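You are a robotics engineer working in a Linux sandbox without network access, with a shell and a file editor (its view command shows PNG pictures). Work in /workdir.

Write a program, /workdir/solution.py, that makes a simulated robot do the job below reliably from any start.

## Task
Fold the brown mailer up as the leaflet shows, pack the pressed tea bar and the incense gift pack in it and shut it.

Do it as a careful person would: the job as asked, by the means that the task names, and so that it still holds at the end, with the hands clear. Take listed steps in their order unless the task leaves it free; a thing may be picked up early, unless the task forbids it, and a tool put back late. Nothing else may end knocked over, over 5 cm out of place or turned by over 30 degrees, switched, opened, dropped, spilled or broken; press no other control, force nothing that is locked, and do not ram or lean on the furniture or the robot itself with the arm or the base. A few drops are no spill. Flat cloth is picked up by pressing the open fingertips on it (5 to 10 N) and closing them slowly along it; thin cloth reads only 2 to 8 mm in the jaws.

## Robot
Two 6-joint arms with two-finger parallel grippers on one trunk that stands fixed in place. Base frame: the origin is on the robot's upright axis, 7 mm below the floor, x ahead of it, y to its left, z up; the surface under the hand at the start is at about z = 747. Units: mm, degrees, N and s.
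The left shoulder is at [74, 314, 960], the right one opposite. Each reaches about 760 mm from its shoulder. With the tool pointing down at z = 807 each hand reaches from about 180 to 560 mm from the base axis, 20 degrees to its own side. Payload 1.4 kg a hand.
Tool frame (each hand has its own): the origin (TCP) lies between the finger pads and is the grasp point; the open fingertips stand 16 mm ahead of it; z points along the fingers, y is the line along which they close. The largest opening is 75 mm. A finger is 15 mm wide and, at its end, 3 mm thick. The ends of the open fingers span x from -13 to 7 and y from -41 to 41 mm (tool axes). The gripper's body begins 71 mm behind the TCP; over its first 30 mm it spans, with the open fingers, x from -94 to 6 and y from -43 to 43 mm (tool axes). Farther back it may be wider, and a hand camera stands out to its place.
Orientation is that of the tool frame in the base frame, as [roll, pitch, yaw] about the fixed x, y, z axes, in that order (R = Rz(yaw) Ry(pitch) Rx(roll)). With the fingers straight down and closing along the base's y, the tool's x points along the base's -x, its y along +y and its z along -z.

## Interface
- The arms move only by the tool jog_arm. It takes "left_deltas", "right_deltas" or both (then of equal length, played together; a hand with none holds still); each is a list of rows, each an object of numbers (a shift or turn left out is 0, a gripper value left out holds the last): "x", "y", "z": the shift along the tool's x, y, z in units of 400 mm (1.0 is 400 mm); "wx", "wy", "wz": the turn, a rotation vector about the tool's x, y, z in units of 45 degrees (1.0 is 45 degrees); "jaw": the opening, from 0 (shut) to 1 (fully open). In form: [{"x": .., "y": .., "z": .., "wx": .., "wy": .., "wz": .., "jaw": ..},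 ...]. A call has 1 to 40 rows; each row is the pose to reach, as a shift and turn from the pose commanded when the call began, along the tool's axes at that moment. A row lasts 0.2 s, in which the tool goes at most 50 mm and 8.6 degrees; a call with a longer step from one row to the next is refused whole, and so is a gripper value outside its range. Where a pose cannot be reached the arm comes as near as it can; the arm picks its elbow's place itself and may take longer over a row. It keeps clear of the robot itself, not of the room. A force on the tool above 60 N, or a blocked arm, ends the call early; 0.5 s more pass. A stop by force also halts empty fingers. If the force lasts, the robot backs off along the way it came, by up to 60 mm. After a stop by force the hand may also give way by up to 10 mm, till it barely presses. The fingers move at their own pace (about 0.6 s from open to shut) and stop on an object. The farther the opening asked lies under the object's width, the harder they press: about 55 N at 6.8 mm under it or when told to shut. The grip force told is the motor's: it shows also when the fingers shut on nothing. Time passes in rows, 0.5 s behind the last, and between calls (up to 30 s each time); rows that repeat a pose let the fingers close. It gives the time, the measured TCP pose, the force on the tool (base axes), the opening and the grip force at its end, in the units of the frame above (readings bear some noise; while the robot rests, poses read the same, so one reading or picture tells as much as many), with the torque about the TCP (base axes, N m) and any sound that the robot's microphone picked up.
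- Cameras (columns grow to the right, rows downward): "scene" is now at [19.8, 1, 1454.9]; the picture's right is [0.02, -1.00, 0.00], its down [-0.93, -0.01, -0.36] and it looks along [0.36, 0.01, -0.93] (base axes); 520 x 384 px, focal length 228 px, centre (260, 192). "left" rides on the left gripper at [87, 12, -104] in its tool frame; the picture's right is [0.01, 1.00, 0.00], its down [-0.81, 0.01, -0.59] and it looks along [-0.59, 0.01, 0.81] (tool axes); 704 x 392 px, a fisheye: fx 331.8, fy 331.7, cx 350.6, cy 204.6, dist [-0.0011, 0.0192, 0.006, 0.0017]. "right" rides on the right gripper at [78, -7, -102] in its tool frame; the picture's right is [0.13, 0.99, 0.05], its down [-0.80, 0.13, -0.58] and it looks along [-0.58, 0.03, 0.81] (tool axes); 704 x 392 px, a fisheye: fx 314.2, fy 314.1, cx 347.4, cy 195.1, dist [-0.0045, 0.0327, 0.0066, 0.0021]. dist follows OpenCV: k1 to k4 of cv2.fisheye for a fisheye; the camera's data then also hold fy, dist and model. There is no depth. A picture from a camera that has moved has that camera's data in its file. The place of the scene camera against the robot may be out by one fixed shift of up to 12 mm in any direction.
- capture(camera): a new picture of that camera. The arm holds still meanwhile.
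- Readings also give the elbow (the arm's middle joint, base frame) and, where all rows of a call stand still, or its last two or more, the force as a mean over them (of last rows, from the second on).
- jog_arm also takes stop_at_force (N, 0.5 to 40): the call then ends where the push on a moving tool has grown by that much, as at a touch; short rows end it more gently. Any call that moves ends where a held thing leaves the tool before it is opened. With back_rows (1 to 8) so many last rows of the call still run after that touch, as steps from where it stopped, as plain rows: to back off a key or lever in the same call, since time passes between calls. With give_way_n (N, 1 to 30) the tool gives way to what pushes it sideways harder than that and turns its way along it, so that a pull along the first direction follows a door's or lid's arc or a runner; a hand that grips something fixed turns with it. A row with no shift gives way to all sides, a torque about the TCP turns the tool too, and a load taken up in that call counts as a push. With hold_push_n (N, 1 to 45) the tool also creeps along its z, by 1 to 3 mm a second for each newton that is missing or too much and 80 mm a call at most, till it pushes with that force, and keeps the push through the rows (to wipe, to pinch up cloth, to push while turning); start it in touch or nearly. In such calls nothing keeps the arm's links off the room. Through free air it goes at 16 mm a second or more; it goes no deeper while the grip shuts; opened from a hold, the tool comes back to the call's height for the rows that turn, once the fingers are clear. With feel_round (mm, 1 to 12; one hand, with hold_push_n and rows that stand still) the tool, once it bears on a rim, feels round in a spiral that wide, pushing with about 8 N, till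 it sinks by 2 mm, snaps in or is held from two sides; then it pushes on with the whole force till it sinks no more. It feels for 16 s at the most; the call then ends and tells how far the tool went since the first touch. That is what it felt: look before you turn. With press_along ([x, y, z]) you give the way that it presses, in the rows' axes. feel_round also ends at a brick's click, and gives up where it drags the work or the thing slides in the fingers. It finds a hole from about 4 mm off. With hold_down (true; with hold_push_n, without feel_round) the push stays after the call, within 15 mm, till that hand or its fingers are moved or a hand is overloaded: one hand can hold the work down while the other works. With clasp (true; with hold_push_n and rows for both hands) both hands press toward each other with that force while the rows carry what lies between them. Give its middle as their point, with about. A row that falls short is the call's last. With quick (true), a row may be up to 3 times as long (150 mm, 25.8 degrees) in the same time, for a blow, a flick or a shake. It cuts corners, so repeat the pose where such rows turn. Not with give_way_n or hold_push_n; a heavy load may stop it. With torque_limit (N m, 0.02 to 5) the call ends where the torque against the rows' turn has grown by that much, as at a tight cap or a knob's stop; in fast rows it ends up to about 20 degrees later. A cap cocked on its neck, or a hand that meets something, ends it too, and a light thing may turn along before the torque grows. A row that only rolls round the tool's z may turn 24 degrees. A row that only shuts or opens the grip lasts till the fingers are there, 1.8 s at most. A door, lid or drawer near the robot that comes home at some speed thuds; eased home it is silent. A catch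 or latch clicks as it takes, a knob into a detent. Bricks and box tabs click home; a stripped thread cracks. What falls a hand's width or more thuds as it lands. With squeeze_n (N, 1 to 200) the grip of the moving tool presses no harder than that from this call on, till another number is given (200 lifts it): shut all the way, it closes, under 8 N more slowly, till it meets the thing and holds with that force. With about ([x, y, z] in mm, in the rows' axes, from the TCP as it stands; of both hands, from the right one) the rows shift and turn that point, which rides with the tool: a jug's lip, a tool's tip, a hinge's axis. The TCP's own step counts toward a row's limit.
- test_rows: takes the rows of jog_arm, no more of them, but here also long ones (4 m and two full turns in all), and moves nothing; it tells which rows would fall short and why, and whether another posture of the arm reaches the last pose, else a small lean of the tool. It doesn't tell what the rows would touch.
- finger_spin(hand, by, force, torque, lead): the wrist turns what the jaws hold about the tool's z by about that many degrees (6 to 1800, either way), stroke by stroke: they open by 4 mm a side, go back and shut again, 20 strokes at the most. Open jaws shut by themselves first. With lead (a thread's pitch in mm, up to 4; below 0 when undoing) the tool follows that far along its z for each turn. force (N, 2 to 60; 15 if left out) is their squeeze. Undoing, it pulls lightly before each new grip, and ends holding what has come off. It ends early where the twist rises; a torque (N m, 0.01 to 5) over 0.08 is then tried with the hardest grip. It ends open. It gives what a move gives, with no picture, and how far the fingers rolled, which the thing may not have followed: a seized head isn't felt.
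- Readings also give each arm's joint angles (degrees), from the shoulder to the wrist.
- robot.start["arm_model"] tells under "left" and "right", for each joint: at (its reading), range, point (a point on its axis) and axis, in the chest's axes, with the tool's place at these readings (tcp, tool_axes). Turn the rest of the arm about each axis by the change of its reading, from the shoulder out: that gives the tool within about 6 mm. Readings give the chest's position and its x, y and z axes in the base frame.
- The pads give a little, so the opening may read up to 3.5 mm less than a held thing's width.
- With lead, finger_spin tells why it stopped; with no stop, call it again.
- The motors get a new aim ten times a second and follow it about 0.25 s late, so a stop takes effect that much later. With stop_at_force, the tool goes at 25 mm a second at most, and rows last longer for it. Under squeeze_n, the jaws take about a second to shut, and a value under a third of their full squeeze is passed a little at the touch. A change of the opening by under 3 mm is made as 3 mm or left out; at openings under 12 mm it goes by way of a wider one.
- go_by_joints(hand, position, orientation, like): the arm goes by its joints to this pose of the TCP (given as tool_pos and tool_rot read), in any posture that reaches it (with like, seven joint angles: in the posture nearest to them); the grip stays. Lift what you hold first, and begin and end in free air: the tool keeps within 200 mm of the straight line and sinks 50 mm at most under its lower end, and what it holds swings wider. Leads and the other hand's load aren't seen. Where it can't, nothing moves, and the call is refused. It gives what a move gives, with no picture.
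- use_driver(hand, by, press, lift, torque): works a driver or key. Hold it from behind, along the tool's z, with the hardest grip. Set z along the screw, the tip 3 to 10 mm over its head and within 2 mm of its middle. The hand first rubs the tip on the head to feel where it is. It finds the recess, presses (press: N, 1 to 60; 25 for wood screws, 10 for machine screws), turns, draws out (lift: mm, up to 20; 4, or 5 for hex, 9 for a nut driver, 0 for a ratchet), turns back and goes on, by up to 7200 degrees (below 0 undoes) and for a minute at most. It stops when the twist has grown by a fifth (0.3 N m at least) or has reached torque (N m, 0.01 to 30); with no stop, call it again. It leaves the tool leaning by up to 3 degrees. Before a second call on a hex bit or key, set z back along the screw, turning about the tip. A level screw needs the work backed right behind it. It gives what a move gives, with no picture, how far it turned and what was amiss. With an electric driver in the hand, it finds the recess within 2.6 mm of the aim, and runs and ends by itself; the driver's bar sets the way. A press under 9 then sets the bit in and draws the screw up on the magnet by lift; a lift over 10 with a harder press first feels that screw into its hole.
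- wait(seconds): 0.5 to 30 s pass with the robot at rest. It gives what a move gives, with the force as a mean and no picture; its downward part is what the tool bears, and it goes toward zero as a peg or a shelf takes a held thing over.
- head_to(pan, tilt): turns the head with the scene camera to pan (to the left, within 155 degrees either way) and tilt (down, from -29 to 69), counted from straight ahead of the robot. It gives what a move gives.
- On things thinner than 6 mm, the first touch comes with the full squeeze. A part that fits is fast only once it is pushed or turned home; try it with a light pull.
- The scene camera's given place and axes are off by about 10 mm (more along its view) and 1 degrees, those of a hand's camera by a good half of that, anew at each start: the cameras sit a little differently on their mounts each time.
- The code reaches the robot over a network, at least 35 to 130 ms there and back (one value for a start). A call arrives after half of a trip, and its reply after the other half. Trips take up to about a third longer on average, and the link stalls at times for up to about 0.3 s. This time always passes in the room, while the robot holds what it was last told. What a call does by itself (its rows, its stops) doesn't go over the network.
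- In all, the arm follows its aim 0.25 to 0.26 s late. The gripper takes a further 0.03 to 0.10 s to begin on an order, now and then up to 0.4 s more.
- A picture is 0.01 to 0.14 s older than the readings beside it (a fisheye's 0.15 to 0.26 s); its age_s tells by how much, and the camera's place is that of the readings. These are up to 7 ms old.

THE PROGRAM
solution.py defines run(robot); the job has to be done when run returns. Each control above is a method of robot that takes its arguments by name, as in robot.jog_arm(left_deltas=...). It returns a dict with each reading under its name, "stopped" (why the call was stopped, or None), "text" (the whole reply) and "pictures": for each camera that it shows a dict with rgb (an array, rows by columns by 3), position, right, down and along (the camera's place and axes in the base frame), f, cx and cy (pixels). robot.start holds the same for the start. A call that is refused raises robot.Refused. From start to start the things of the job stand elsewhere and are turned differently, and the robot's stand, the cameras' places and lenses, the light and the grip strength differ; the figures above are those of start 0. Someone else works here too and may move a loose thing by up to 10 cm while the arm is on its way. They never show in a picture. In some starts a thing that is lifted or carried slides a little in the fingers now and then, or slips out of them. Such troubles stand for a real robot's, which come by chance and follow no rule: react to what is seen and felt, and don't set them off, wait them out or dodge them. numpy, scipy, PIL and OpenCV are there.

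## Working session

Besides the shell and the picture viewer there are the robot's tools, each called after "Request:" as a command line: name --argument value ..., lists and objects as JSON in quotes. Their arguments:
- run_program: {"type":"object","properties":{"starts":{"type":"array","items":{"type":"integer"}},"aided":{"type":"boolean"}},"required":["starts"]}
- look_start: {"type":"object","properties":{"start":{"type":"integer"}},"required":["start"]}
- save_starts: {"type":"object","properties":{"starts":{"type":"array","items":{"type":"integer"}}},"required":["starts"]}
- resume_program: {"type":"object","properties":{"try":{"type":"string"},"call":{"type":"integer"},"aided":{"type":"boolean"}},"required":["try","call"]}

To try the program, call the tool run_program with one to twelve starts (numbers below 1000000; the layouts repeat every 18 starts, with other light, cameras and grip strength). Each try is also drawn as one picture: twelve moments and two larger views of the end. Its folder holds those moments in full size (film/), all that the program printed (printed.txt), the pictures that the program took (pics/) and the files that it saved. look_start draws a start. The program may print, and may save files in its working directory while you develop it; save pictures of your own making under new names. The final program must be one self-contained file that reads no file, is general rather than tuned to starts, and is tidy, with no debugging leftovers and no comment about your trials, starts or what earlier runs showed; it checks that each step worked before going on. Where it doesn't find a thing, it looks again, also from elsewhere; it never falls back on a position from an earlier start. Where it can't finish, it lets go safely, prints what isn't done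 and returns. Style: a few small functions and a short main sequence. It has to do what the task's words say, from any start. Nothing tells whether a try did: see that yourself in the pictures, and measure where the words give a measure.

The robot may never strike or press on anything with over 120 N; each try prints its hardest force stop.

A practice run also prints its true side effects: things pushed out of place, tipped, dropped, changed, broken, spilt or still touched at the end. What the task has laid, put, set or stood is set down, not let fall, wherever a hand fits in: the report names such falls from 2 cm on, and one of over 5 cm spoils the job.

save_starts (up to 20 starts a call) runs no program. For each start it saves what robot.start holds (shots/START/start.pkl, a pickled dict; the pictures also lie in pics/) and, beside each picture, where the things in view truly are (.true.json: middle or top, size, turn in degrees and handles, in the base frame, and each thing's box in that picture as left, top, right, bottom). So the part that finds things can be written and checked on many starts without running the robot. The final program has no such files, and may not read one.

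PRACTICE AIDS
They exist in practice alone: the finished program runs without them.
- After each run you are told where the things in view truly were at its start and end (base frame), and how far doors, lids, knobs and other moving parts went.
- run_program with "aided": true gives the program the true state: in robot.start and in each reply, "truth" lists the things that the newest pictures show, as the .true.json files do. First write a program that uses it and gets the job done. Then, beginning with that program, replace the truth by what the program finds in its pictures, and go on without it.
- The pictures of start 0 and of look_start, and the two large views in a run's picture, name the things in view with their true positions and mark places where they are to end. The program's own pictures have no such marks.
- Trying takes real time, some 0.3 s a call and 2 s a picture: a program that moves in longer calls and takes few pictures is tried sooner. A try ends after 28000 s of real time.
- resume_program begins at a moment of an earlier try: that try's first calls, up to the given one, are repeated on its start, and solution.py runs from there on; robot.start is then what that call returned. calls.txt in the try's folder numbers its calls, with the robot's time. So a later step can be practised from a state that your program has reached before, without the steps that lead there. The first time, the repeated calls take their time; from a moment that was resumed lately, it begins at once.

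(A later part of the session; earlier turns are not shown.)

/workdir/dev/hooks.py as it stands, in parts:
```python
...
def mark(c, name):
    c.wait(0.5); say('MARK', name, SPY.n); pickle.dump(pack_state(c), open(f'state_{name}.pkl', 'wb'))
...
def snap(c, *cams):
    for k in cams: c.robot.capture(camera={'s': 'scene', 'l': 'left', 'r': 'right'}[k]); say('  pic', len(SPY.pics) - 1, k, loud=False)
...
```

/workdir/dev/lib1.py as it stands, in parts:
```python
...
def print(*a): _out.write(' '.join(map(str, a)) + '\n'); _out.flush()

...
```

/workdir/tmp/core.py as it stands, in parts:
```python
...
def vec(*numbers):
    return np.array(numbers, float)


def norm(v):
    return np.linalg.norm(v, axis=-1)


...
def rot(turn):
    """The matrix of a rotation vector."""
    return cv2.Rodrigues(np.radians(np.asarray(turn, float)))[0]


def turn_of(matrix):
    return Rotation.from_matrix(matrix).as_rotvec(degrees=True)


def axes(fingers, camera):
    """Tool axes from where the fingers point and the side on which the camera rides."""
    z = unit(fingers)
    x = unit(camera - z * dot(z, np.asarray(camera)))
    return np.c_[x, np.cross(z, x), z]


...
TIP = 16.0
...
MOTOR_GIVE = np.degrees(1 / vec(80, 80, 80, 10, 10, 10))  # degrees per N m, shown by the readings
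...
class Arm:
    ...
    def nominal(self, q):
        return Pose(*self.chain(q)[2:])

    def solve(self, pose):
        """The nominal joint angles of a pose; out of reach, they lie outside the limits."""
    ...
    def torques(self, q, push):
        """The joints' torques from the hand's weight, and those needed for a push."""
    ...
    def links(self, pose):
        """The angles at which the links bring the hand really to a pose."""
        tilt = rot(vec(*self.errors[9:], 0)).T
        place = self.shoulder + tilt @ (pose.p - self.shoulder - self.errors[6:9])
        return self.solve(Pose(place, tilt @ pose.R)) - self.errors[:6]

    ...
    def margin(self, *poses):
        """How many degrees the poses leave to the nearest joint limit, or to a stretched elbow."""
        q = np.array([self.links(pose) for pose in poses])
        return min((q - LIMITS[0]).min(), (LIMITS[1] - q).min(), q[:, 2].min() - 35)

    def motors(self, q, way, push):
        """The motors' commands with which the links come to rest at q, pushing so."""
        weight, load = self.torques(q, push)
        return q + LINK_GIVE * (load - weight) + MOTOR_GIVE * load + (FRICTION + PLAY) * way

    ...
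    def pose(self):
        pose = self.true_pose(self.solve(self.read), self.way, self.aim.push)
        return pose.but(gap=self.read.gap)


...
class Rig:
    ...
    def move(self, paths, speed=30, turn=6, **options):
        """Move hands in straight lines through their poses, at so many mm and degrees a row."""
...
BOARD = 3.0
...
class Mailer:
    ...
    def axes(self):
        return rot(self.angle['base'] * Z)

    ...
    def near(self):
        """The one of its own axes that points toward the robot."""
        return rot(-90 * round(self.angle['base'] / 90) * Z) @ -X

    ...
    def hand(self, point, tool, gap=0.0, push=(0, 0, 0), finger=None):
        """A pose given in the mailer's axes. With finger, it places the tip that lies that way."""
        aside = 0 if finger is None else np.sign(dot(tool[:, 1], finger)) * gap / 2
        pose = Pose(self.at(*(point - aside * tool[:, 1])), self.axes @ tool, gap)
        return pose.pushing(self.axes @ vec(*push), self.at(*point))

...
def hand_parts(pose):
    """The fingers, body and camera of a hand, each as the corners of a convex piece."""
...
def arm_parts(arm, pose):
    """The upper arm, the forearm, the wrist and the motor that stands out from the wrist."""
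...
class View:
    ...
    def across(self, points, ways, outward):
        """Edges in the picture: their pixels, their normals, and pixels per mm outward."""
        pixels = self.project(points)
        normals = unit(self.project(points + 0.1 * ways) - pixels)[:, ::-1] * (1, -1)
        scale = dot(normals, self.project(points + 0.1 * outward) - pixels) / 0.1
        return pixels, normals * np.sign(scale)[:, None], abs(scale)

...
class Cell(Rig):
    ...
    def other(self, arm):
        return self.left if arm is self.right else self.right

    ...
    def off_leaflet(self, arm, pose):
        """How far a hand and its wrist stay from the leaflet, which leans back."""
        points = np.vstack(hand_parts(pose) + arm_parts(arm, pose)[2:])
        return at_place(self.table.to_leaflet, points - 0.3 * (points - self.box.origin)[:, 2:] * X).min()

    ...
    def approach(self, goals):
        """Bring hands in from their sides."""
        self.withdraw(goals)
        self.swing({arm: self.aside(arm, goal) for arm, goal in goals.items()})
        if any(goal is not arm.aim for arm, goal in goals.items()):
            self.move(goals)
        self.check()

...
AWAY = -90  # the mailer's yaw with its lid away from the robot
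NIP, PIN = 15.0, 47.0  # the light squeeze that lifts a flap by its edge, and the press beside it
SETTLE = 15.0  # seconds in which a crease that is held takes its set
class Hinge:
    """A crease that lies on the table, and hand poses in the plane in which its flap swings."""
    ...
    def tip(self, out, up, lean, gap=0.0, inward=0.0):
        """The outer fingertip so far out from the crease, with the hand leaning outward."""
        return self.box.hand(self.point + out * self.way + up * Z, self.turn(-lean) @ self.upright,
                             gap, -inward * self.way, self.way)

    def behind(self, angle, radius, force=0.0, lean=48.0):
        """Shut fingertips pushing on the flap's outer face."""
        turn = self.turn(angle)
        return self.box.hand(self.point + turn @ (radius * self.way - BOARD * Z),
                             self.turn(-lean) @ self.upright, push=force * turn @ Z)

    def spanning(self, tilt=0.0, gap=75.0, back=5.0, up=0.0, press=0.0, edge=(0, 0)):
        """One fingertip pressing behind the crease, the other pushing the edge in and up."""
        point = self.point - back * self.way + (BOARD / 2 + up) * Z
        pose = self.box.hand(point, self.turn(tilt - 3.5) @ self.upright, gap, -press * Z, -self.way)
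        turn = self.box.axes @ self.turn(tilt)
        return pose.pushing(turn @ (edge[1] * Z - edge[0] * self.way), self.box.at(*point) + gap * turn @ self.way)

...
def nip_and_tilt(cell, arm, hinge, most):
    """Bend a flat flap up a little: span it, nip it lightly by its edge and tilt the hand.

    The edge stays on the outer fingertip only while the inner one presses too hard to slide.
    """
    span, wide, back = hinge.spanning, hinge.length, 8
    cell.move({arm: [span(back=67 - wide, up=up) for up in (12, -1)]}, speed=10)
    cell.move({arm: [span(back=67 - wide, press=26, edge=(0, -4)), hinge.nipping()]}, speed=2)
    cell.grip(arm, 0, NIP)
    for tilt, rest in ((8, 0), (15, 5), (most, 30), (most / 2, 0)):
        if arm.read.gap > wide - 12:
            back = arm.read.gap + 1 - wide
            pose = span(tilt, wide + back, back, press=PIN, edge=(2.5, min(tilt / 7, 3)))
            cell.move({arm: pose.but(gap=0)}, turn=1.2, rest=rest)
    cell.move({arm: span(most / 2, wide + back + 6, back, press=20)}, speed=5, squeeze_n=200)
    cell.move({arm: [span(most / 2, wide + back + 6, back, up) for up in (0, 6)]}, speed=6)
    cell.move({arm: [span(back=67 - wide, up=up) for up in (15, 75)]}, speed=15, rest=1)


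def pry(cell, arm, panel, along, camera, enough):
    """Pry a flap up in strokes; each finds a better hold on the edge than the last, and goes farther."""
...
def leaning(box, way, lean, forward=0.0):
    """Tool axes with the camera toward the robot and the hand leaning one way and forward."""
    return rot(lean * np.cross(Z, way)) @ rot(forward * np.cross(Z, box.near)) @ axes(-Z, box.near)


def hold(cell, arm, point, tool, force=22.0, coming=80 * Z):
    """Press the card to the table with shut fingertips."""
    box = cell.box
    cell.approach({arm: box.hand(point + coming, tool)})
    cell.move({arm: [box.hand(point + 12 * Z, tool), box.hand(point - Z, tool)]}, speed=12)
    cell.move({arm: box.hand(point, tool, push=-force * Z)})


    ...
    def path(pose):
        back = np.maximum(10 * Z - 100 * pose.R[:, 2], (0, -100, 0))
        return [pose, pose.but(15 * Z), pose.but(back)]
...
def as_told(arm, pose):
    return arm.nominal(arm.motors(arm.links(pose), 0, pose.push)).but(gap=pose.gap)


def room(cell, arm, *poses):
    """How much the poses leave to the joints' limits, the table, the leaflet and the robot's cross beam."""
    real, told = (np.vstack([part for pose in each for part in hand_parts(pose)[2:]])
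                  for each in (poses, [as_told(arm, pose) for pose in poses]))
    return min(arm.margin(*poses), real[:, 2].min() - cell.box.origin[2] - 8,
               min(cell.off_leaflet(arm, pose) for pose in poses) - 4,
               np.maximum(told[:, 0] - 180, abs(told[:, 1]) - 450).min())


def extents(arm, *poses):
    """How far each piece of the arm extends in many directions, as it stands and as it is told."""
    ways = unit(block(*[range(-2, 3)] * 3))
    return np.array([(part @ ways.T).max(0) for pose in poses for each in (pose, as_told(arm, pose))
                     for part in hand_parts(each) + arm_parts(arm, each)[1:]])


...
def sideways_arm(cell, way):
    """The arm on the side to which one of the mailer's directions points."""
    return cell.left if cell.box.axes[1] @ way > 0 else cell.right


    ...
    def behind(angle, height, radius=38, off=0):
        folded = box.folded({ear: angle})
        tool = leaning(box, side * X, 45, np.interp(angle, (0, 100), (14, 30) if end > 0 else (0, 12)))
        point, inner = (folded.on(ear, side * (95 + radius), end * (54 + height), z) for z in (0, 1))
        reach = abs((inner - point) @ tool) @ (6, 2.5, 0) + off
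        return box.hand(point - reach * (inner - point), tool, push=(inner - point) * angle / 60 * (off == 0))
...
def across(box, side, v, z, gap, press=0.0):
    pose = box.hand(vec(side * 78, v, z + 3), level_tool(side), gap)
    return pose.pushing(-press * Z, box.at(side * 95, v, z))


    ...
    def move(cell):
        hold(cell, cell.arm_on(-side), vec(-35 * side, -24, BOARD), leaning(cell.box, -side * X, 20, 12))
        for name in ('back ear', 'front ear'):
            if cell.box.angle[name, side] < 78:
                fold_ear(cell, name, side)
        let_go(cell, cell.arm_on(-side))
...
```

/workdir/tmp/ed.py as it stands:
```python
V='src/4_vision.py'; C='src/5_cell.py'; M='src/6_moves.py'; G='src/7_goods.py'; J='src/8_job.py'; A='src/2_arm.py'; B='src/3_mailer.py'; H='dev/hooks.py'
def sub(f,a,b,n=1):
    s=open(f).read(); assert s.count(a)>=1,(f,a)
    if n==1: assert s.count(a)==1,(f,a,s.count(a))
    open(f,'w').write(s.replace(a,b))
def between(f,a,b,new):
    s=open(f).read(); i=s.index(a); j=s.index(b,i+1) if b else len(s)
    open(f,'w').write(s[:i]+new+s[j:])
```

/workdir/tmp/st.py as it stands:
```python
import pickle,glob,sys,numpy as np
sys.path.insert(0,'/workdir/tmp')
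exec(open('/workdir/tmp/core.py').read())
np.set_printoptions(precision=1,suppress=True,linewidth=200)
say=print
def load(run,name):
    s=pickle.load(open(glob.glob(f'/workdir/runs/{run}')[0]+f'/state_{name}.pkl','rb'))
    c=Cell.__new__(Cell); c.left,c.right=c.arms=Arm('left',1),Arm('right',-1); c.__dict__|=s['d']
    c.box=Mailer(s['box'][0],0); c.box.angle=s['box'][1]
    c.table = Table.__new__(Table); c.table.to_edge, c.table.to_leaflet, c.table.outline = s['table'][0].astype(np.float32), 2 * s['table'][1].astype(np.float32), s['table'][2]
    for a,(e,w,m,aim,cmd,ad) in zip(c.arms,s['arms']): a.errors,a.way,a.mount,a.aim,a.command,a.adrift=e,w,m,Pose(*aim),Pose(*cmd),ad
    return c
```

```bash
cd /workdir && cat > tmp/b1.py <<'EOF'
from st import *
def lag(arm,pose,tag):
    q=arm.links(pose); m=arm.motors(q,0,pose.push); rd=m-MOTOR_GIVE*arm.torques(q,pose.push)[1]
    a,b=arm.nominal(m),arm.nominal(rd)
    print(tag,'tcp %.0f'%norm(a.p-b.p-TIP*(a.R-b.R)[:,2]),'rot %.1f'%norm(turn_of(a.R@b.R.T)),'J',m-rd,'tot',sum(arm.torques(q,pose.push)*vec(-1,1)[:,None]))
def nip(c,arm,panel,along,cam,tilt,P,tag):
    h=Hinge(c.box,panel,along,cam); lag(arm,h.spanning(tilt,h.length+4,4,press=P,edge=(2.5,min(tilt/7,3))),tag)
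import re
def pries(run):
    for l in open(f'/workdir/runs/{run}/out.txt'):
        if l.startswith('pry '):
            n=[float(x) for x in re.findall(r'-?\d+\.\d*',l)]; return l.split()[1],n[0],vec(*n[3:6])
for run,note in (('066_start27','TRIG at 18'),('066_start31','TRIG at 30'),('066_start30','ok'),('066_start32','ok'),('066_start34','ok'),('066_start25','ok')):
    c=load(run,'room'); a,al,cam=pries(run)
    for t in (18,30): nip(c,getattr(c,a),'front',al,cam,t,47,f'{run} {note} {t}')
for run,note in (('066_start32','TRIG'),('066_start34','ok'),('066_start27','ok'),('066_start25','ok'),('066_start31','ok')):
    c=load(run,'side')
    for t in (18,30): nip(c,sideways_arm(c,Y),'tuck',25*c.box.near[0],None,t,47,f'{run} tuck {note} {t}')
c=load('066_start30','room'); c.box.origin[1]=-231
lag(c.left,c.box.hand(vec(40,32,3),rot(45*np.cross(Z,Y))@axes(-Z,X),push=-26*Z),'30 hold TRIG')
c=load('066_start27','side'); lag(c.right,c.box.hand(vec(25,30,3),leaning(c.box,Y,50),push=-22*Z),'overfold hold')
c=load('066_start27','ears'); lag(c.right,across(c.box,1,-18,63,40,20),'press home')
EOF
cd tmp && python3 b1.py; grep -h "glance" ../runs/066_start{27,25,31,32}/out.txt | cut -c1-100
```

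```text
066_start27 TRIG at 18 18 tcp 172 rot 25.9 J [-0.6 13.5  7.3  1.6 13.2 -4.1] tot [-0.9 12.   6.5 -0.   2.1 -0.7]
066_start27 TRIG at 18 30 tcp 204 rot 36.0 J [-0.7 13.5  7.8  9.6 19.6 -6.3] tot [-1.  12.3  7.3  1.2  3.2 -1.1]
066_start31 TRIG at 30 18 tcp 105 rot 13.8 J [ -0.2  11.3   5.  -10.1  11.9   3.7] tot [-0.3 10.1  4.2 -1.3  2.   0.6]
066_start31 TRIG at 30 30 tcp 125 rot 16.4 J [ -0.2  11.3   3.8 -24.4  11.8   6. ] tot [-0.3  9.7  2.6 -3.5  2.   1. ]
066_start30 ok 18 tcp 94 rot 11.0 J [ 0.7 10.2  5.2 -9.  -8.8  3.5] tot [ 1.   8.7  4.2 -1.6 -1.4  0.6]
066_start30 ok 30 tcp 112 rot 19.4 J [  0.8  10.1   5.1  -7.8 -17.8   5.9] tot [ 1.1  8.7  4.2 -1.4 -2.8  1. ]
066_start32 ok 18 tcp 118 rot 15.0 J [-0.7 11.4  5.6 -8.1 11.9 -3.9] tot [-0.9  9.9  4.7 -1.5  1.9 -0.7]
066_start32 ok 30 tcp 143 rot 24.6 J [-0.8 11.4  5.8 -2.8 20.1 -6.2] tot [-1.1 10.1  5.1 -0.7  3.2 -1.1]
066_start34 ok 18 tcp 101 rot 11.5 J [-0.2 11.3  5.  -9.8  9.3  2.8] tot [-0.2 10.1  4.2 -1.3  1.6  0.5]
066_start34 ok 30 tcp 120 rot 14.4 J [ -0.2  11.3   3.8 -24.2   9.2   5.2] tot [-0.3  9.6  2.6 -3.5  1.5  0.9]
066_start25 ok 18 tcp 113 rot 4.3 J [ -0.8  12.1   5.  -16.8   3.   -4.1] tot [-1.2 10.3  3.8 -2.6  0.4 -0.7]
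066_start25 ok 30 tcp 137 rot 15.2 J [ -1.   12.2   4.4 -24.3  10.6  -6.3] tot [-1.3 10.2  3.  -3.7  1.6 -1.1]
066_start32 tuck TRIG 18 tcp 83 rot 8.9 J [  0.7   9.6   3.6 -20.1  -2.2   4.4] tot [ 1.   7.8  2.4 -3.1 -0.3  0.7]
066_start32 tuck TRIG 30 tcp 114 rot 19.9 J [  0.8   9.6   2.9 -26.9  -9.9   6.7] tot [ 1.1  7.7  1.5 -4.1 -1.5  1.1]
066_start34 tuck ok 18 tcp 92 rot 6.0 J [  0.8  10.6   4.4 -17.   -4.3   4. ] tot [ 1.1  8.9  3.2 -2.7 -0.6  0.7]
066_start34 tuck ok 30 tcp 118 rot 17.0 J [  0.9  10.6   3.8 -23.5 -12.1   6.2] tot [ 1.2  8.7  2.5 -3.6 -1.9  1.1]
066_start27 tuck ok 18 tcp 74 rot 2.9 J [  0.7   9.8   4.1 -14.3  -1.2   3.2] tot [ 0.9  8.2  3.  -2.3 -0.1  0.5]
066_start27 tuck ok 30 tcp 97 rot 14.5 J [  0.8   9.7   3.4 -22.1  -8.9   5.6] tot [ 1.1  8.   2.1 -3.4 -1.4  0.9]
066_start25 tuck ok 18 tcp 77 rot 4.9 J [  0.7   9.7   4.  -16.8  -1.    3.6] tot [ 1.   8.1  2.8 -2.7 -0.1  0.6]
066_start25 tuck ok 30 tcp 103 rot 16.2 J [  0.8   9.7   3.3 -24.   -8.9   6. ] tot [ 1.1  7.9  1.9 -3.7 -1.4  1. ]
066_start31 tuck ok 18 tcp 74 rot 4.9 J [  0.7   9.5   4.2 -14.7  -3.6   3.5] tot [ 0.9  8.   3.  -2.4 -0.5  0.6]
066_start31 tuck ok 30 tcp 100 rot 16.3 J [  0.8   9.5   3.4 -22.1 -11.2   5.8] tot [ 1.1  7.8  2.1 -3.4 -1.7  1. ]
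30 hold TRIG tcp 285 rot 49.5 J [ 0.  11.2  7.2 29.8 -0.   4.9] tot [ 0.   8.   5.8  3.9 -0.1  0.8]
overfold hold tcp 109 rot 21.6 J [ 0.   6.   3.   7.4 16.2 -4.4] tot [ 0.   2.6  1.4  0.6  2.4 -0.7]
press home tcp 91 rot 20.4 J [ 0.   4.8  2.6  4.9 16.4 -0.1] tot [ 0.   1.7  1.1  0.5  2.4 -0. ]
  glance 301 [-0.2  3.1  0. ] 173.2 ('F', 8, 7)
  glance 471 [-0.4  5.7  0. ] -180.6 ('Tk', 6, 8)
  glance 455 [1.2 3.1 0. ] -180.6 ('Tk', 24, 24)
  glance 457 [ 4.1 -0.1  0. ] -90.3 ('F', 87, 89) ('B', 88, 89)
  glance 332 [-0.   0.5  0. ] -94.4 ('F', 86, 88) ('B', 89, 90)
  glance 217 [ 2.9 -1.   0. ] -77.2 ('F', 4, 3)
  glance 220 [-0. -0.  0.] -77.2 ('F', 9, 7)
  glance 222 [3.2 0.1 0. ] -77.3 ('F', 17, 16)
  glance 216 [0.5 0.2 0. ] -77.4 ('F', 31, 31)
  glance 395 [ 0.6 -4.7  0. ] -0.4 ('Tk', 5, 6)
  glance 394 [ 0.6 -3.1  0. ] -0.4 ('Tk', 18, 20)
  glance 405 [-1.2 -1.4  0. ] -90.3 ('F', 84, 86) ('B', 86, 87)
  glance 317 [-0.   1.4  0. ] -91.8 ('F', 85, 88) ('B', 88, 88)
  glance 382 [12.3 -3.9  0. ] -101.0 ('F', 5, 5)
  glance 383 [ 4.6 -4.2  0. ] -103.3 ('F', 11, 10)
  glance 349 [-1.2 -1.9  0. ] -181.1 ('Tk', 7, 9)
  glance 374 [-0.6  2.3  0. ] -180.8 ('Tk', 25, 25)
  glance 365 [ 7.4 -2.5  0. ] -89.1 ('F', 87, 90) ('B', 81, 82)
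  glance 370 [0.7 0.3 0. ] -91.1 ('F', 87, 88) ('B', 88, 88)
  glance 230 [1.1 2.8 0. ] 170.2 ('F', 7, 7)
  glance 224 [ 1.3 -2.2  0. ] 169.8 ('F', 18, 18)
  glance 419 [-1.1 15.3  0. ] -179.1 ('Tk', 6, 7)
  glance 336 [4.2 0.6 0. ] -89.8 ('F', 87, 89) ('B', 86, 86)
  glance 365 [-0.7  2.1  0. ] -91.2 ('F', 88, 88) ('B', 88, 88)
```

```bash
cd /workdir && python3 - <<'EOF'
import sys; sys.path.insert(0,'tmp')
from ed import *
sub(M,"press=PIN, edge=(2.5, min(tilt / 7, 3)))","press=np.interp(tilt, (14, 30), (PIN, 32)),\n                        edge=(2.5, min(tilt / 7, 3)))")
sub(M,"15.0, 47.0","15.0, 45.0")
between(M,'def room(','def extents(','''def room(cell, arm, *poses):
    """How much the poses leave to the joints' limits, the table, the leaflet and the robot's cross beam,
    and to the lag behind its command at which a pressing arm counts as blocked."""
    orders = [as_told(arm, pose) for pose in poses]
    real, told = (np.vstack([part for pose in each for part in hand_parts(pose)[2:]]) for each in (poses, orders))
    lag = max(max(norm(order.p - pose.p) / 8, *abs(arm.solve(order) - arm.links(pose) - arm.errors[:6] * 0))
              for order, pose in zip(orders, poses))
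    return min(arm.margin(*poses), real[:, 2].min() - cell.box.origin[2] - 8, 2 * (28 - lag),
               min(cell.off_leaflet(arm, pose) for pose in poses) - 4,
               np.maximum(told[:, 0] - 180, abs(told[:, 1]) - 450).min())


'''.replace(" - arm.errors[:6] * 0",""))
EOF
cat > dev/t19.py <<'EOF'
def raise_back(cell):
    arm, along = sideways_arm(cell, Y), 25 * cell.box.near[0]
    if cell.box.angle['tuck'] < 7: pry(cell, arm, 'tuck', along, None, 7); mark(cell, 'pried')
    box, hinge = cell.box, Hinge(cell.box, 'back', along)
    hold(cell, cell.other(arm), vec(hinge.point[0], -8, BOARD), leaning(box, -Y, 28))
    cell.approach({arm: hinge.tip(228, 70, 48)}); mark(cell, 'held')
    cell.move({arm: [hinge.tip(224, 2, 48), hinge.tip(205, 2, 48)]}, speed=8)
    SPY.verbose = 1
    for stage in ((15, 202, 0, 52), (22, 198, 1, 61), (30, 195, 1, 70), (40, 150, 1, 72), (50, 110, 2, 72)):
        cell.move({arm: hinge.behind(*stage)}, speed=12); snap(cell, 's', arm.name[0])
def trial(c):
    raise_back(c)
EOF
./mk t19 066_start34 side
```

```text
resume 066_start34 186
```

```bash
cd /workdir && ./mk t19 066_start34 side >/dev/null; cat > tmp/b2.py <<'EOF'
from st import *
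for run in ('066_start34','066_start27','066_start25','066_start31','066_start32','055_start6','055_start0'):
    c=load(run,'side'); arm=sideways_arm(c,Y); h=Hinge(c.box,'back',25*c.box.near[0]); print(run,c.box.origin,round(c.box.angle['base']))
    for s in ((15,202,0,52),(24,198,1,72),(28,150,1,80),(33,100,1.5,80),(45,56,2.5,76),(70,48,3,66)):
        p=h.behind(*s); print('  ',s,arm.links(p).round(),round(room(c,arm,p)),round(np.vstack(hand_parts(p)[2:]+arm_parts(arm,p)[2:])[:,2].min()-c.box.origin[2])) if run[-2:] in('34','32') or room(c,arm,p)<5 else 0
EOF
cd tmp; python3 b2.py
```

```text
066_start34 [414.4 -27.1 745. ] 0
   (15, 202, 0, 52) [ -9.  47.  97.  50.  40. -18.] 38 63
   (24, 198, 1, 72) [-11.  57.  88.  70.  23. -38.] 18 55
   (28, 150, 1, 80) [ -5.  61.  90.  62.  13. -35.] 11 22
   (33, 100, 1.5, 80) [  2.  55. 106.  12.  11.   6.] 9 23
   (45, 56, 2.5, 76) [  9.  54. 113. -17.  17.  30.] 6 14
   (70, 48, 3, 66) [ 14.  48. 111.  -6.  28.  28.] 26 36
066_start27 [385.1  31.9 734.4] -181
066_start25 [385.9 -31.1 734.5] 0
066_start31 [386.1  21.  739.7] -181
066_start32 [389.7  25.4 732.5] -180
   (15, 202, 0, 52) [-11.  45. 104.  48.  39. -16.] 37 63
   (24, 198, 1, 72) [-14.  56.  94.  69.  22. -36.] 19 53
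   (28, 150, 1, 80) [ -7.  60.  96.  61.  11. -33.] 9 20
   (33, 100, 1.5, 80) [  0.  55. 110.  15.   9.   5.] 7 23
   (45, 56, 2.5, 76) [  8.  55. 117. -16.  15.  30.] 6 14
   (70, 48, 3, 66) [ 13.  48. 117.  -7.  26.  30.] 24 36
055_start6 [375.8  38.5 742.5] 180
055_start0 [380.3 -36.4 744.1] 0
```

```bash
cd /workdir && sed -i 's/((15, 202, 0, 52), (22, 198, 1, 61), (30, 195, 1, 70), (40, 150, 1, 72), (50, 110, 2, 72))/((14, 202, 0, 54), (22, 198, 1, 72), (27, 150, 1.5, 80), (30, 120, 2, 80), (34, 90, 2.5, 80), (45, 54, 3.5, 76), (70, 48, 4, 66), (90, 46, 4.5, 66), (116, 46, 6, 66))/; s/speed=12); snap(cell, .s., arm.name\[0\])/speed=8); snap(cell, "s")/' dev/t19.py; ./mk t19 066_start34 side
```

```text
resume 066_start34 186
```

Request:
resume_program --try "066_start34" --call 186 --aided true

```text
start 34: the program ran to its end; ended at 483 s after 56 calls; force stops 0; side effects: gift mailer is still touched; gift mailer lid is still touched; gift mailer flap is still touched; picture: runs/067_start34/film.png
truly, at the start (base frame, mm): brown mailer middle [481.0, -144.0, 743.0], turned -88.0 degrees; pressed tea bar middle [489.0, -467.0, 750.0], turned 70.0 degrees; brown mailer inside top [485.0, -144.0, 745.0], turned -88.0 degrees; incense gift pack middle [410.0, 185.0, 750.0], turned 140.0 degrees; brown mailer left front ear middle [395.0, -28.0, 743.0], turned to -0.0 degrees (shut 90.0, open 0.0); brown mailer front wall middle [397.0, -147.0, 743.0], turned to 0.0 degrees (shut 90.0, open 0.0); brown mailer left wall top middle [476.0, 16.0, 743.0], turned to 0.0 degrees (shut 90.0, open 0.0); brown mailer left inner wall middle [475.0, 49.0, 743.0], turned to 0.0 degrees (shut 90.0, open 0.0); brown mailer left outer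 wall middle [477.0, -16.0, 743.0], turned to -0.0 degrees (shut 90.0, open 0.0); brown mailer left back ear middle [559.0, -24.0, 743.0], turned to 0.0 degrees (shut 90.0, open 0.0); brown mailer right front ear middle [402.0, -265.0, 743.0], turned to -0.0 degrees (shut 90.0, open 0.0); brown mailer back wall middle [564.0, -142.0, 743.0], turned to -0.0 degrees (shut 90.0, open 0.0); brown mailer right outer wall middle [484.0, -272.0, 743.0], turned to -0.0 degrees (shut 90.0, open 0.0); brown mailer right inner wall middle [486.0, -337.0, 743.0], turned to 0.0 degrees (shut 90.0, open 0.0); brown mailer left lid wing middle [644.0, -31.0, 743.0], turned to 0.0 degrees (shut 90.0, open 0.0); brown mailer right wall top middle [485.0, -305.0, 743.0], turned to 0.0 degrees (shut 90.0, open 0.0)
truly, at the end (base frame, mm): brown mailer middle [417.0, -63.0, 743.0], turned -2.0 degrees; pressed tea bar middle [364.0, -480.0, 750.0], turned 0.0 degrees; brown mailer inside top [417.0, -59.0, 745.0], turned -2.0 degrees; incense gift pack middle [388.0, 407.0, 750.0], turned -179.0 degrees; brown mailer lid middle [419.0, 4.0, 785.0], turned to 134.1 degrees (shut 90.0, open 0.0); brown mailer front wall middle [414.0, -124.0, 771.0], turned to 76.1 degrees (shut 90.0, open 0.0); brown mailer back wall middle [420.0, 20.0, 750.0], turned to 12.9 degrees (shut 90.0, open 0.0); brown mailer left lid wing middle [311.0, 8.0, 785.0], turned to 0.8 degrees (shut 90.0, open 0.0); brown mailer tuck flap middle [417.0, -56.0, 833.0], turned to -17.4 degrees (shut 90.0, open 0.0); brown mailer left back ear middle [301.0, 23.0, 749.0], turned to 0.1 degrees (shut 90.0, open 0.0); brown mailer left front ear middle [296.0, -120.0, 770.0], turned to -1.1 degrees (shut 90.0, open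 0.0); brown mailer left outer wall middle [289.0, -58.0, 743.0], turned to 0.1 degrees (shut 90.0, open 0.0); brown mailer left wall top middle [256.0, -57.0, 743.0], turned to 0.0 degrees (shut 90.0, open 0.0); brown mailer right lid wing middle [528.0, 0.0, 785.0], turned to 0.2 degrees (shut 90.0, open 0.0); brown mailer right front ear middle [533.0, -129.0, 770.0], turned to -1.1 degrees (shut 90.0, open 0.0); brown mailer right outer wall middle [545.0, -68.0, 743.0], turned to 0.1 degrees (shut 90.0, open 0.0)
truly, parts that move: brown mailer left front ear turns from 90 (shut) to 0 (open) degrees: -0 at the start, -1.2 to -0 on the way, -1.1 at the end; brown mailer front wall turns from 90 (shut) to 0 (open) degrees: 0 at the start, 0 to 134.9 on the way, 76.1 at the end; brown mailer left wall top turns from 90 (shut) to 0 (open) degrees: 0 at the start, 0 to 0 on the way, 0 at the end; brown mailer left inner wall turns from 90 (shut) to 0 (open) degrees: 0 at the start, 0 to 0 on the way, -0 at the end; brown mailer left outer wall turns from 90 (shut) to 0 (open) degrees: -0 at the start, -0 to 0.2 on the way, 0.1 at the end; brown mailer left back ear turns from 90 (shut) to 0 (open) degrees: 0 at the start, 0 to 0.1 on the way, 0.1 at the end; brown mailer right front ear turns from 90 (shut) to 0 (open) degrees: -0 at the start, -1.2 to -0 on the way, -1.1 at the end; brown mailer back wall turns from 90 (shut) to 0 (open) degrees: -0 at the start, -0.2 to 18.5 on the way, 12.9 at the end
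```

```bash
cd /workdir && ./oo 067 | cut -c1-130
```

```text
Tue Jan 5 00:12:41 UTC 2027
#### /workdir/runs/067_start34
 glance 351 [-2.3 -14. 0. ] -1.0 ('Tk', 5, 6)
 glance 348 [0.6 -2.7 0. ] -1.1 ('Tk', 20, 20)
225 l[-26.8 252.8 44.6] F[-2 1 -2] g0.0/44 | B=7 Lid=6
227 l[-25.8 239.8 71.1] F[-2 -1 -1] g0.0/45 | Tk=23 B=11 Lid=9
229 l[-22.3 196.2 70.2] F[-1 2 1] g0.0/45 | Tk=20 Lid=13 B=18 M(415, -48, 743, -1, 0)
231 l[-17.9 166.9 86.6] F[3 5 3] g0.0/45 | Lid=40 B=10 M(416, -58, 743, -3, 0)
233 l[-26. 132.9 63.3] F[-1 2 1] g0.0/44 | Lid=50
235 l[-26.9 95.4 57.6] F[0 4 3] g0.0/45 | Lid=89 B=7
237 l[-26.8 69.7 56.1] F[-1 3 0] g0.0/44 | Lid=112 B=13
239 l[-27.3 59.6 53. ] F[-1 7 0] g0.0/44 | Lid=120 B=16 Tk=15
241 l[-27. 47.8 42.8] F[-3 13 6] g0.0/45 | Lid=134 B=13 Tk=-17 M(417, -63, 743, -2, 0)
END 242 | true F=76 B=13 Lid=134 Tk=-17
```

```bash
cd /workdir && cat > dev/t19.py <<'EOF'
def trial(cell):
    arm, along = sideways_arm(cell, Y), 25 * cell.box.near[0]
    box, hinge = cell.box, Hinge(cell.box, 'back', along)
    cell.move({arm: [hinge.tip(224, 2, 48), hinge.tip(205, 2, 48)]}, speed=8)
    SPY.verbose = 1
    for pose in [hinge.tip(180, 4, 57), hinge.tip(165, 5, 60), hinge.tip(150, 6, 62)] + [hinge.behind(*s) for s in ((16, 140, 1, 74), (23, 118, 1.5, 78), (28, 104, 1.7, 79), (34, 90, 2, 80), (43, 78, 2.5, 78), (52, 66, 3, 76), (70, 50, 3.5, 66), (90, 46, 4, 66), (116, 46, 6, 66))]:
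        cell.move({arm: pose}, speed=8); snap(cell, 's')
EOF
./mk t19 067_start34 held
```

```text
resume 067_start34 223
```

Request:
resume_program --try "067_start34" --call 223 --aided true

```text
start 34: the program ran to its end; ended at 487 s after 26 calls; force stops 0; side effects: gift mailer is still touched; gift mailer back is still touched; gift mailer flap is still touched; picture: runs/068_start34/film.png
truly, at the start (base frame, mm): brown mailer middle [481.0, -144.0, 743.0], turned -88.0 degrees; pressed tea bar middle [489.0, -467.0, 750.0], turned 70.0 degrees; brown mailer inside top [485.0, -144.0, 745.0], turned -88.0 degrees; incense gift pack middle [410.0, 185.0, 750.0], turned 140.0 degrees; brown mailer left front ear middle [395.0, -28.0, 743.0], turned to -0.0 degrees (shut 90.0, open 0.0); brown mailer front wall middle [397.0, -147.0, 743.0], turned to 0.0 degrees (shut 90.0, open 0.0); brown mailer left wall top middle [476.0, 16.0, 743.0], turned to 0.0 degrees (shut 90.0, open 0.0); brown mailer left inner wall middle [475.0, 49.0, 743.0], turned to 0.0 degrees (shut 90.0, open 0.0); brown mailer left outer wall middle [477.0, -16.0, 743.0], turned to -0.0 degrees (shut 90.0, open 0.0); brown mailer left back ear middle [559.0, -24.0, 743.0], turned to 0.0 degrees (shut 90.0, open 0.0); brown mailer right front ear middle [402.0, -265.0, 743.0], turned to -0.0 degrees (shut 90.0, open 0.0); brown mailer back wall middle [564.0, -142.0, 743.0], turned to -0.0 degrees (shut 90.0, open 0.0); brown mailer right outer wall middle [484.0, -272.0, 743.0], turned to -0.0 degrees (shut 90.0, open 0.0); brown mailer right inner wall middle [486.0, -337.0, 743.0], turned to 0.0 degrees (shut 90.0, open 0.0); brown mailer left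 lid wing middle [644.0, -31.0, 743.0], turned to 0.0 degrees (shut 90.0, open 0.0); brown mailer right wall top middle [485.0, -305.0, 743.0], turned to 0.0 degrees (shut 90.0, open 0.0)
truly, at the end (base frame, mm): brown mailer middle [414.0, -43.0, 743.0], turned -1.0 degrees; pressed tea bar middle [364.0, -480.0, 750.0], turned 0.0 degrees; brown mailer inside top [414.0, -39.0, 745.0], turned -1.0 degrees; incense gift pack middle [388.0, 407.0, 750.0], turned -179.0 degrees; brown mailer back wall middle [415.0, -1.0, 770.0], turned to 113.7 degrees (shut 90.0, open 0.0); brown mailer front wall middle [413.0, -104.0, 771.0], turned to 76.1 degrees (shut 90.0, open 0.0); brown mailer lid middle [414.0, -31.0, 846.0], turned to -3.7 degrees (shut 90.0, open 0.0); brown mailer left back ear middle [296.0, 2.0, 769.0], turned to 0.1 degrees (shut 90.0, open 0.0); brown mailer left front ear middle [294.0, -102.0, 770.0], turned to -1.1 degrees (shut 90.0, open 0.0); brown mailer left outer wall middle [286.0, -41.0, 743.0], turned to 0.1 degrees (shut 90.0, open 0.0); brown mailer left lid wing middle [305.0, -29.0, 847.0], turned to 1.3 degrees (shut 90.0, open 0.0); brown mailer left wall top middle [253.0, -40.0, 743.0], turned to -0.0 degrees (shut 90.0, open 0.0); brown mailer right back ear middle [533.0, -2.0, 769.0], turned to 0.1 degrees (shut 90.0, open 0.0); brown mailer tuck flap middle [413.0, -65.0, 916.0], turned to 18.4 degrees (shut 90.0, open 0.0); brown mailer right lid wing middle [523.0, -33.0, 847.0], turned to 0.2 degrees (shut 90.0, open 0.0); brown mailer right front ear middle [531.0, -106.0, 770.0], turned to -1.1 degrees (shut 90.0, open 0.0)
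truly, parts that move: brown mailer left front ear turns from 90 (shut) to 0 (open) degrees: -0 at the start, -1.2 to -0 on the way, -1.1 at the end; brown mailer front wall turns from 90 (shut) to 0 (open) degrees: 0 at the start, 0 to 80.2 on the way, 76.1 at the end; brown mailer left wall top turns from 90 (shut) to 0 (open) degrees: 0 at the start, 0 to 0 on the way, -0 at the end; brown mailer left inner wall turns from 90 (shut) to 0 (open) degrees: 0 at the start, 0 to 0 on the way, -0 at the end; brown mailer left outer wall turns from 90 (shut) to 0 (open) degrees: -0 at the start, -0 to 0.1 on the way, 0.1 at the end; brown mailer left back ear turns from 90 (shut) to 0 (open) degrees: 0 at the start, 0 to 0.1 on the way, 0.1 at the end; brown mailer right front ear turns from 90 (shut) to 0 (open) degrees: -0 at the start, -1.2 to -0 on the way, -1.1 at the end; brown mailer back wall turns from 90 (shut) to 0 (open) degrees: -0 at the start, -0.2 to 113.7 on the way, 113.7 at the end
```

```bash
cd /workdir && ./oo 068 | cut -c1-130
```

```text
Tue Jan 5 00:15:39 UTC 2027
#### /workdir/runs/068_start34
226 l[-23.2 238.8 3. ] F[-3 0 1] g0.0/44 | Tk=24 Lid=3 B=2
228 l[-25.5 223.2 2.8] F[0 2 1] g0.0/44 | Lid=5 B=4
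230 l[-26.6 209. 4.6] F[0 1 0] g0.0/44 | Tk=27 Lid=6 B=6
232 l[-24.5 193.3 35.3] F[-3 1 1] g0.0/45 | Tk=20 Lid=9 B=12
234 l[-24.3 168.3 41.5] F[1 4 -2] g0.0/45 | Lid=11 B=17
236 l[-24. 151.1 44. ] F[2 5 -3] g0.0/45 | Lid=10 B=22
238 l[-23.9 134. 46.7] F[1 5 -3] g0.0/44 | Lid=8 B=30
240 l[-25. 116.4 56.6] F[1 4 -4] g0.0/45 | Lid=6 B=43
242 l[-25.9 99.6 56.8] F[1 4 -3] g0.0/44 | Lid=4 B=54
244 l[-23.4 72.3 54. ] F[-1 3 -1] g0.0/45 | B=75 Lid=1
246 l[-22.8 54. 55.2] F[-1 4 3] g0.0/44 | B=93
248 l[-22.8 36.4 43.2] F[0 7 2] g0.0/45 | B=114 Lid=-4 Tk=18
END 249 | true F=76 B=114 Lid=-4 Tk=18
```

```bash
cd /workdir && ls && wc -l src/*.py && cat mk
```

```text
a
dd
dev
dry.py
m.py
mk
o
oo
os
pics
runs
shots
solution.py
src
start0
tmp
  100 src/1_math.py
  240 src/2_arm.py
  149 src/3_mailer.py
  368 src/4_vision.py
  238 src/5_cell.py
  545 src/6_moves.py
  133 src/7_goods.py
  174 src/8_job.py
 1947 total
#!/usr/bin/env python3
# mk final | mk EXP [RUNDIR STATE]
import sys,glob,base64,zlib,pickle,os
os.chdir('/workdir')
s=''.join(open(f).read() for f in sorted(glob.glob('src/*.py')))
open('tmp/core.py','w').write(s)
if sys.argv[1]=='final': s=''.join(l for l in s.splitlines(True) if '#DEV' not in l)
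else:
    st=None
    if len(sys.argv)>2:
        d=glob.glob('runs/%s*'%sys.argv[2])[0];b=open(f'{d}/state_{sys.argv[3]}.pkl','rb').read();st=base64.b64encode(zlib.compress(b));print('resume',d[5:],pickle.loads(b)['n'])
    s+=open('dev/hooks.py').read()+f'STATE = {st}\n'+open(f'dev/{sys.argv[1]}.py').read()
compile(s,'solution.py','exec');open('solution.py','w').write(s)
```

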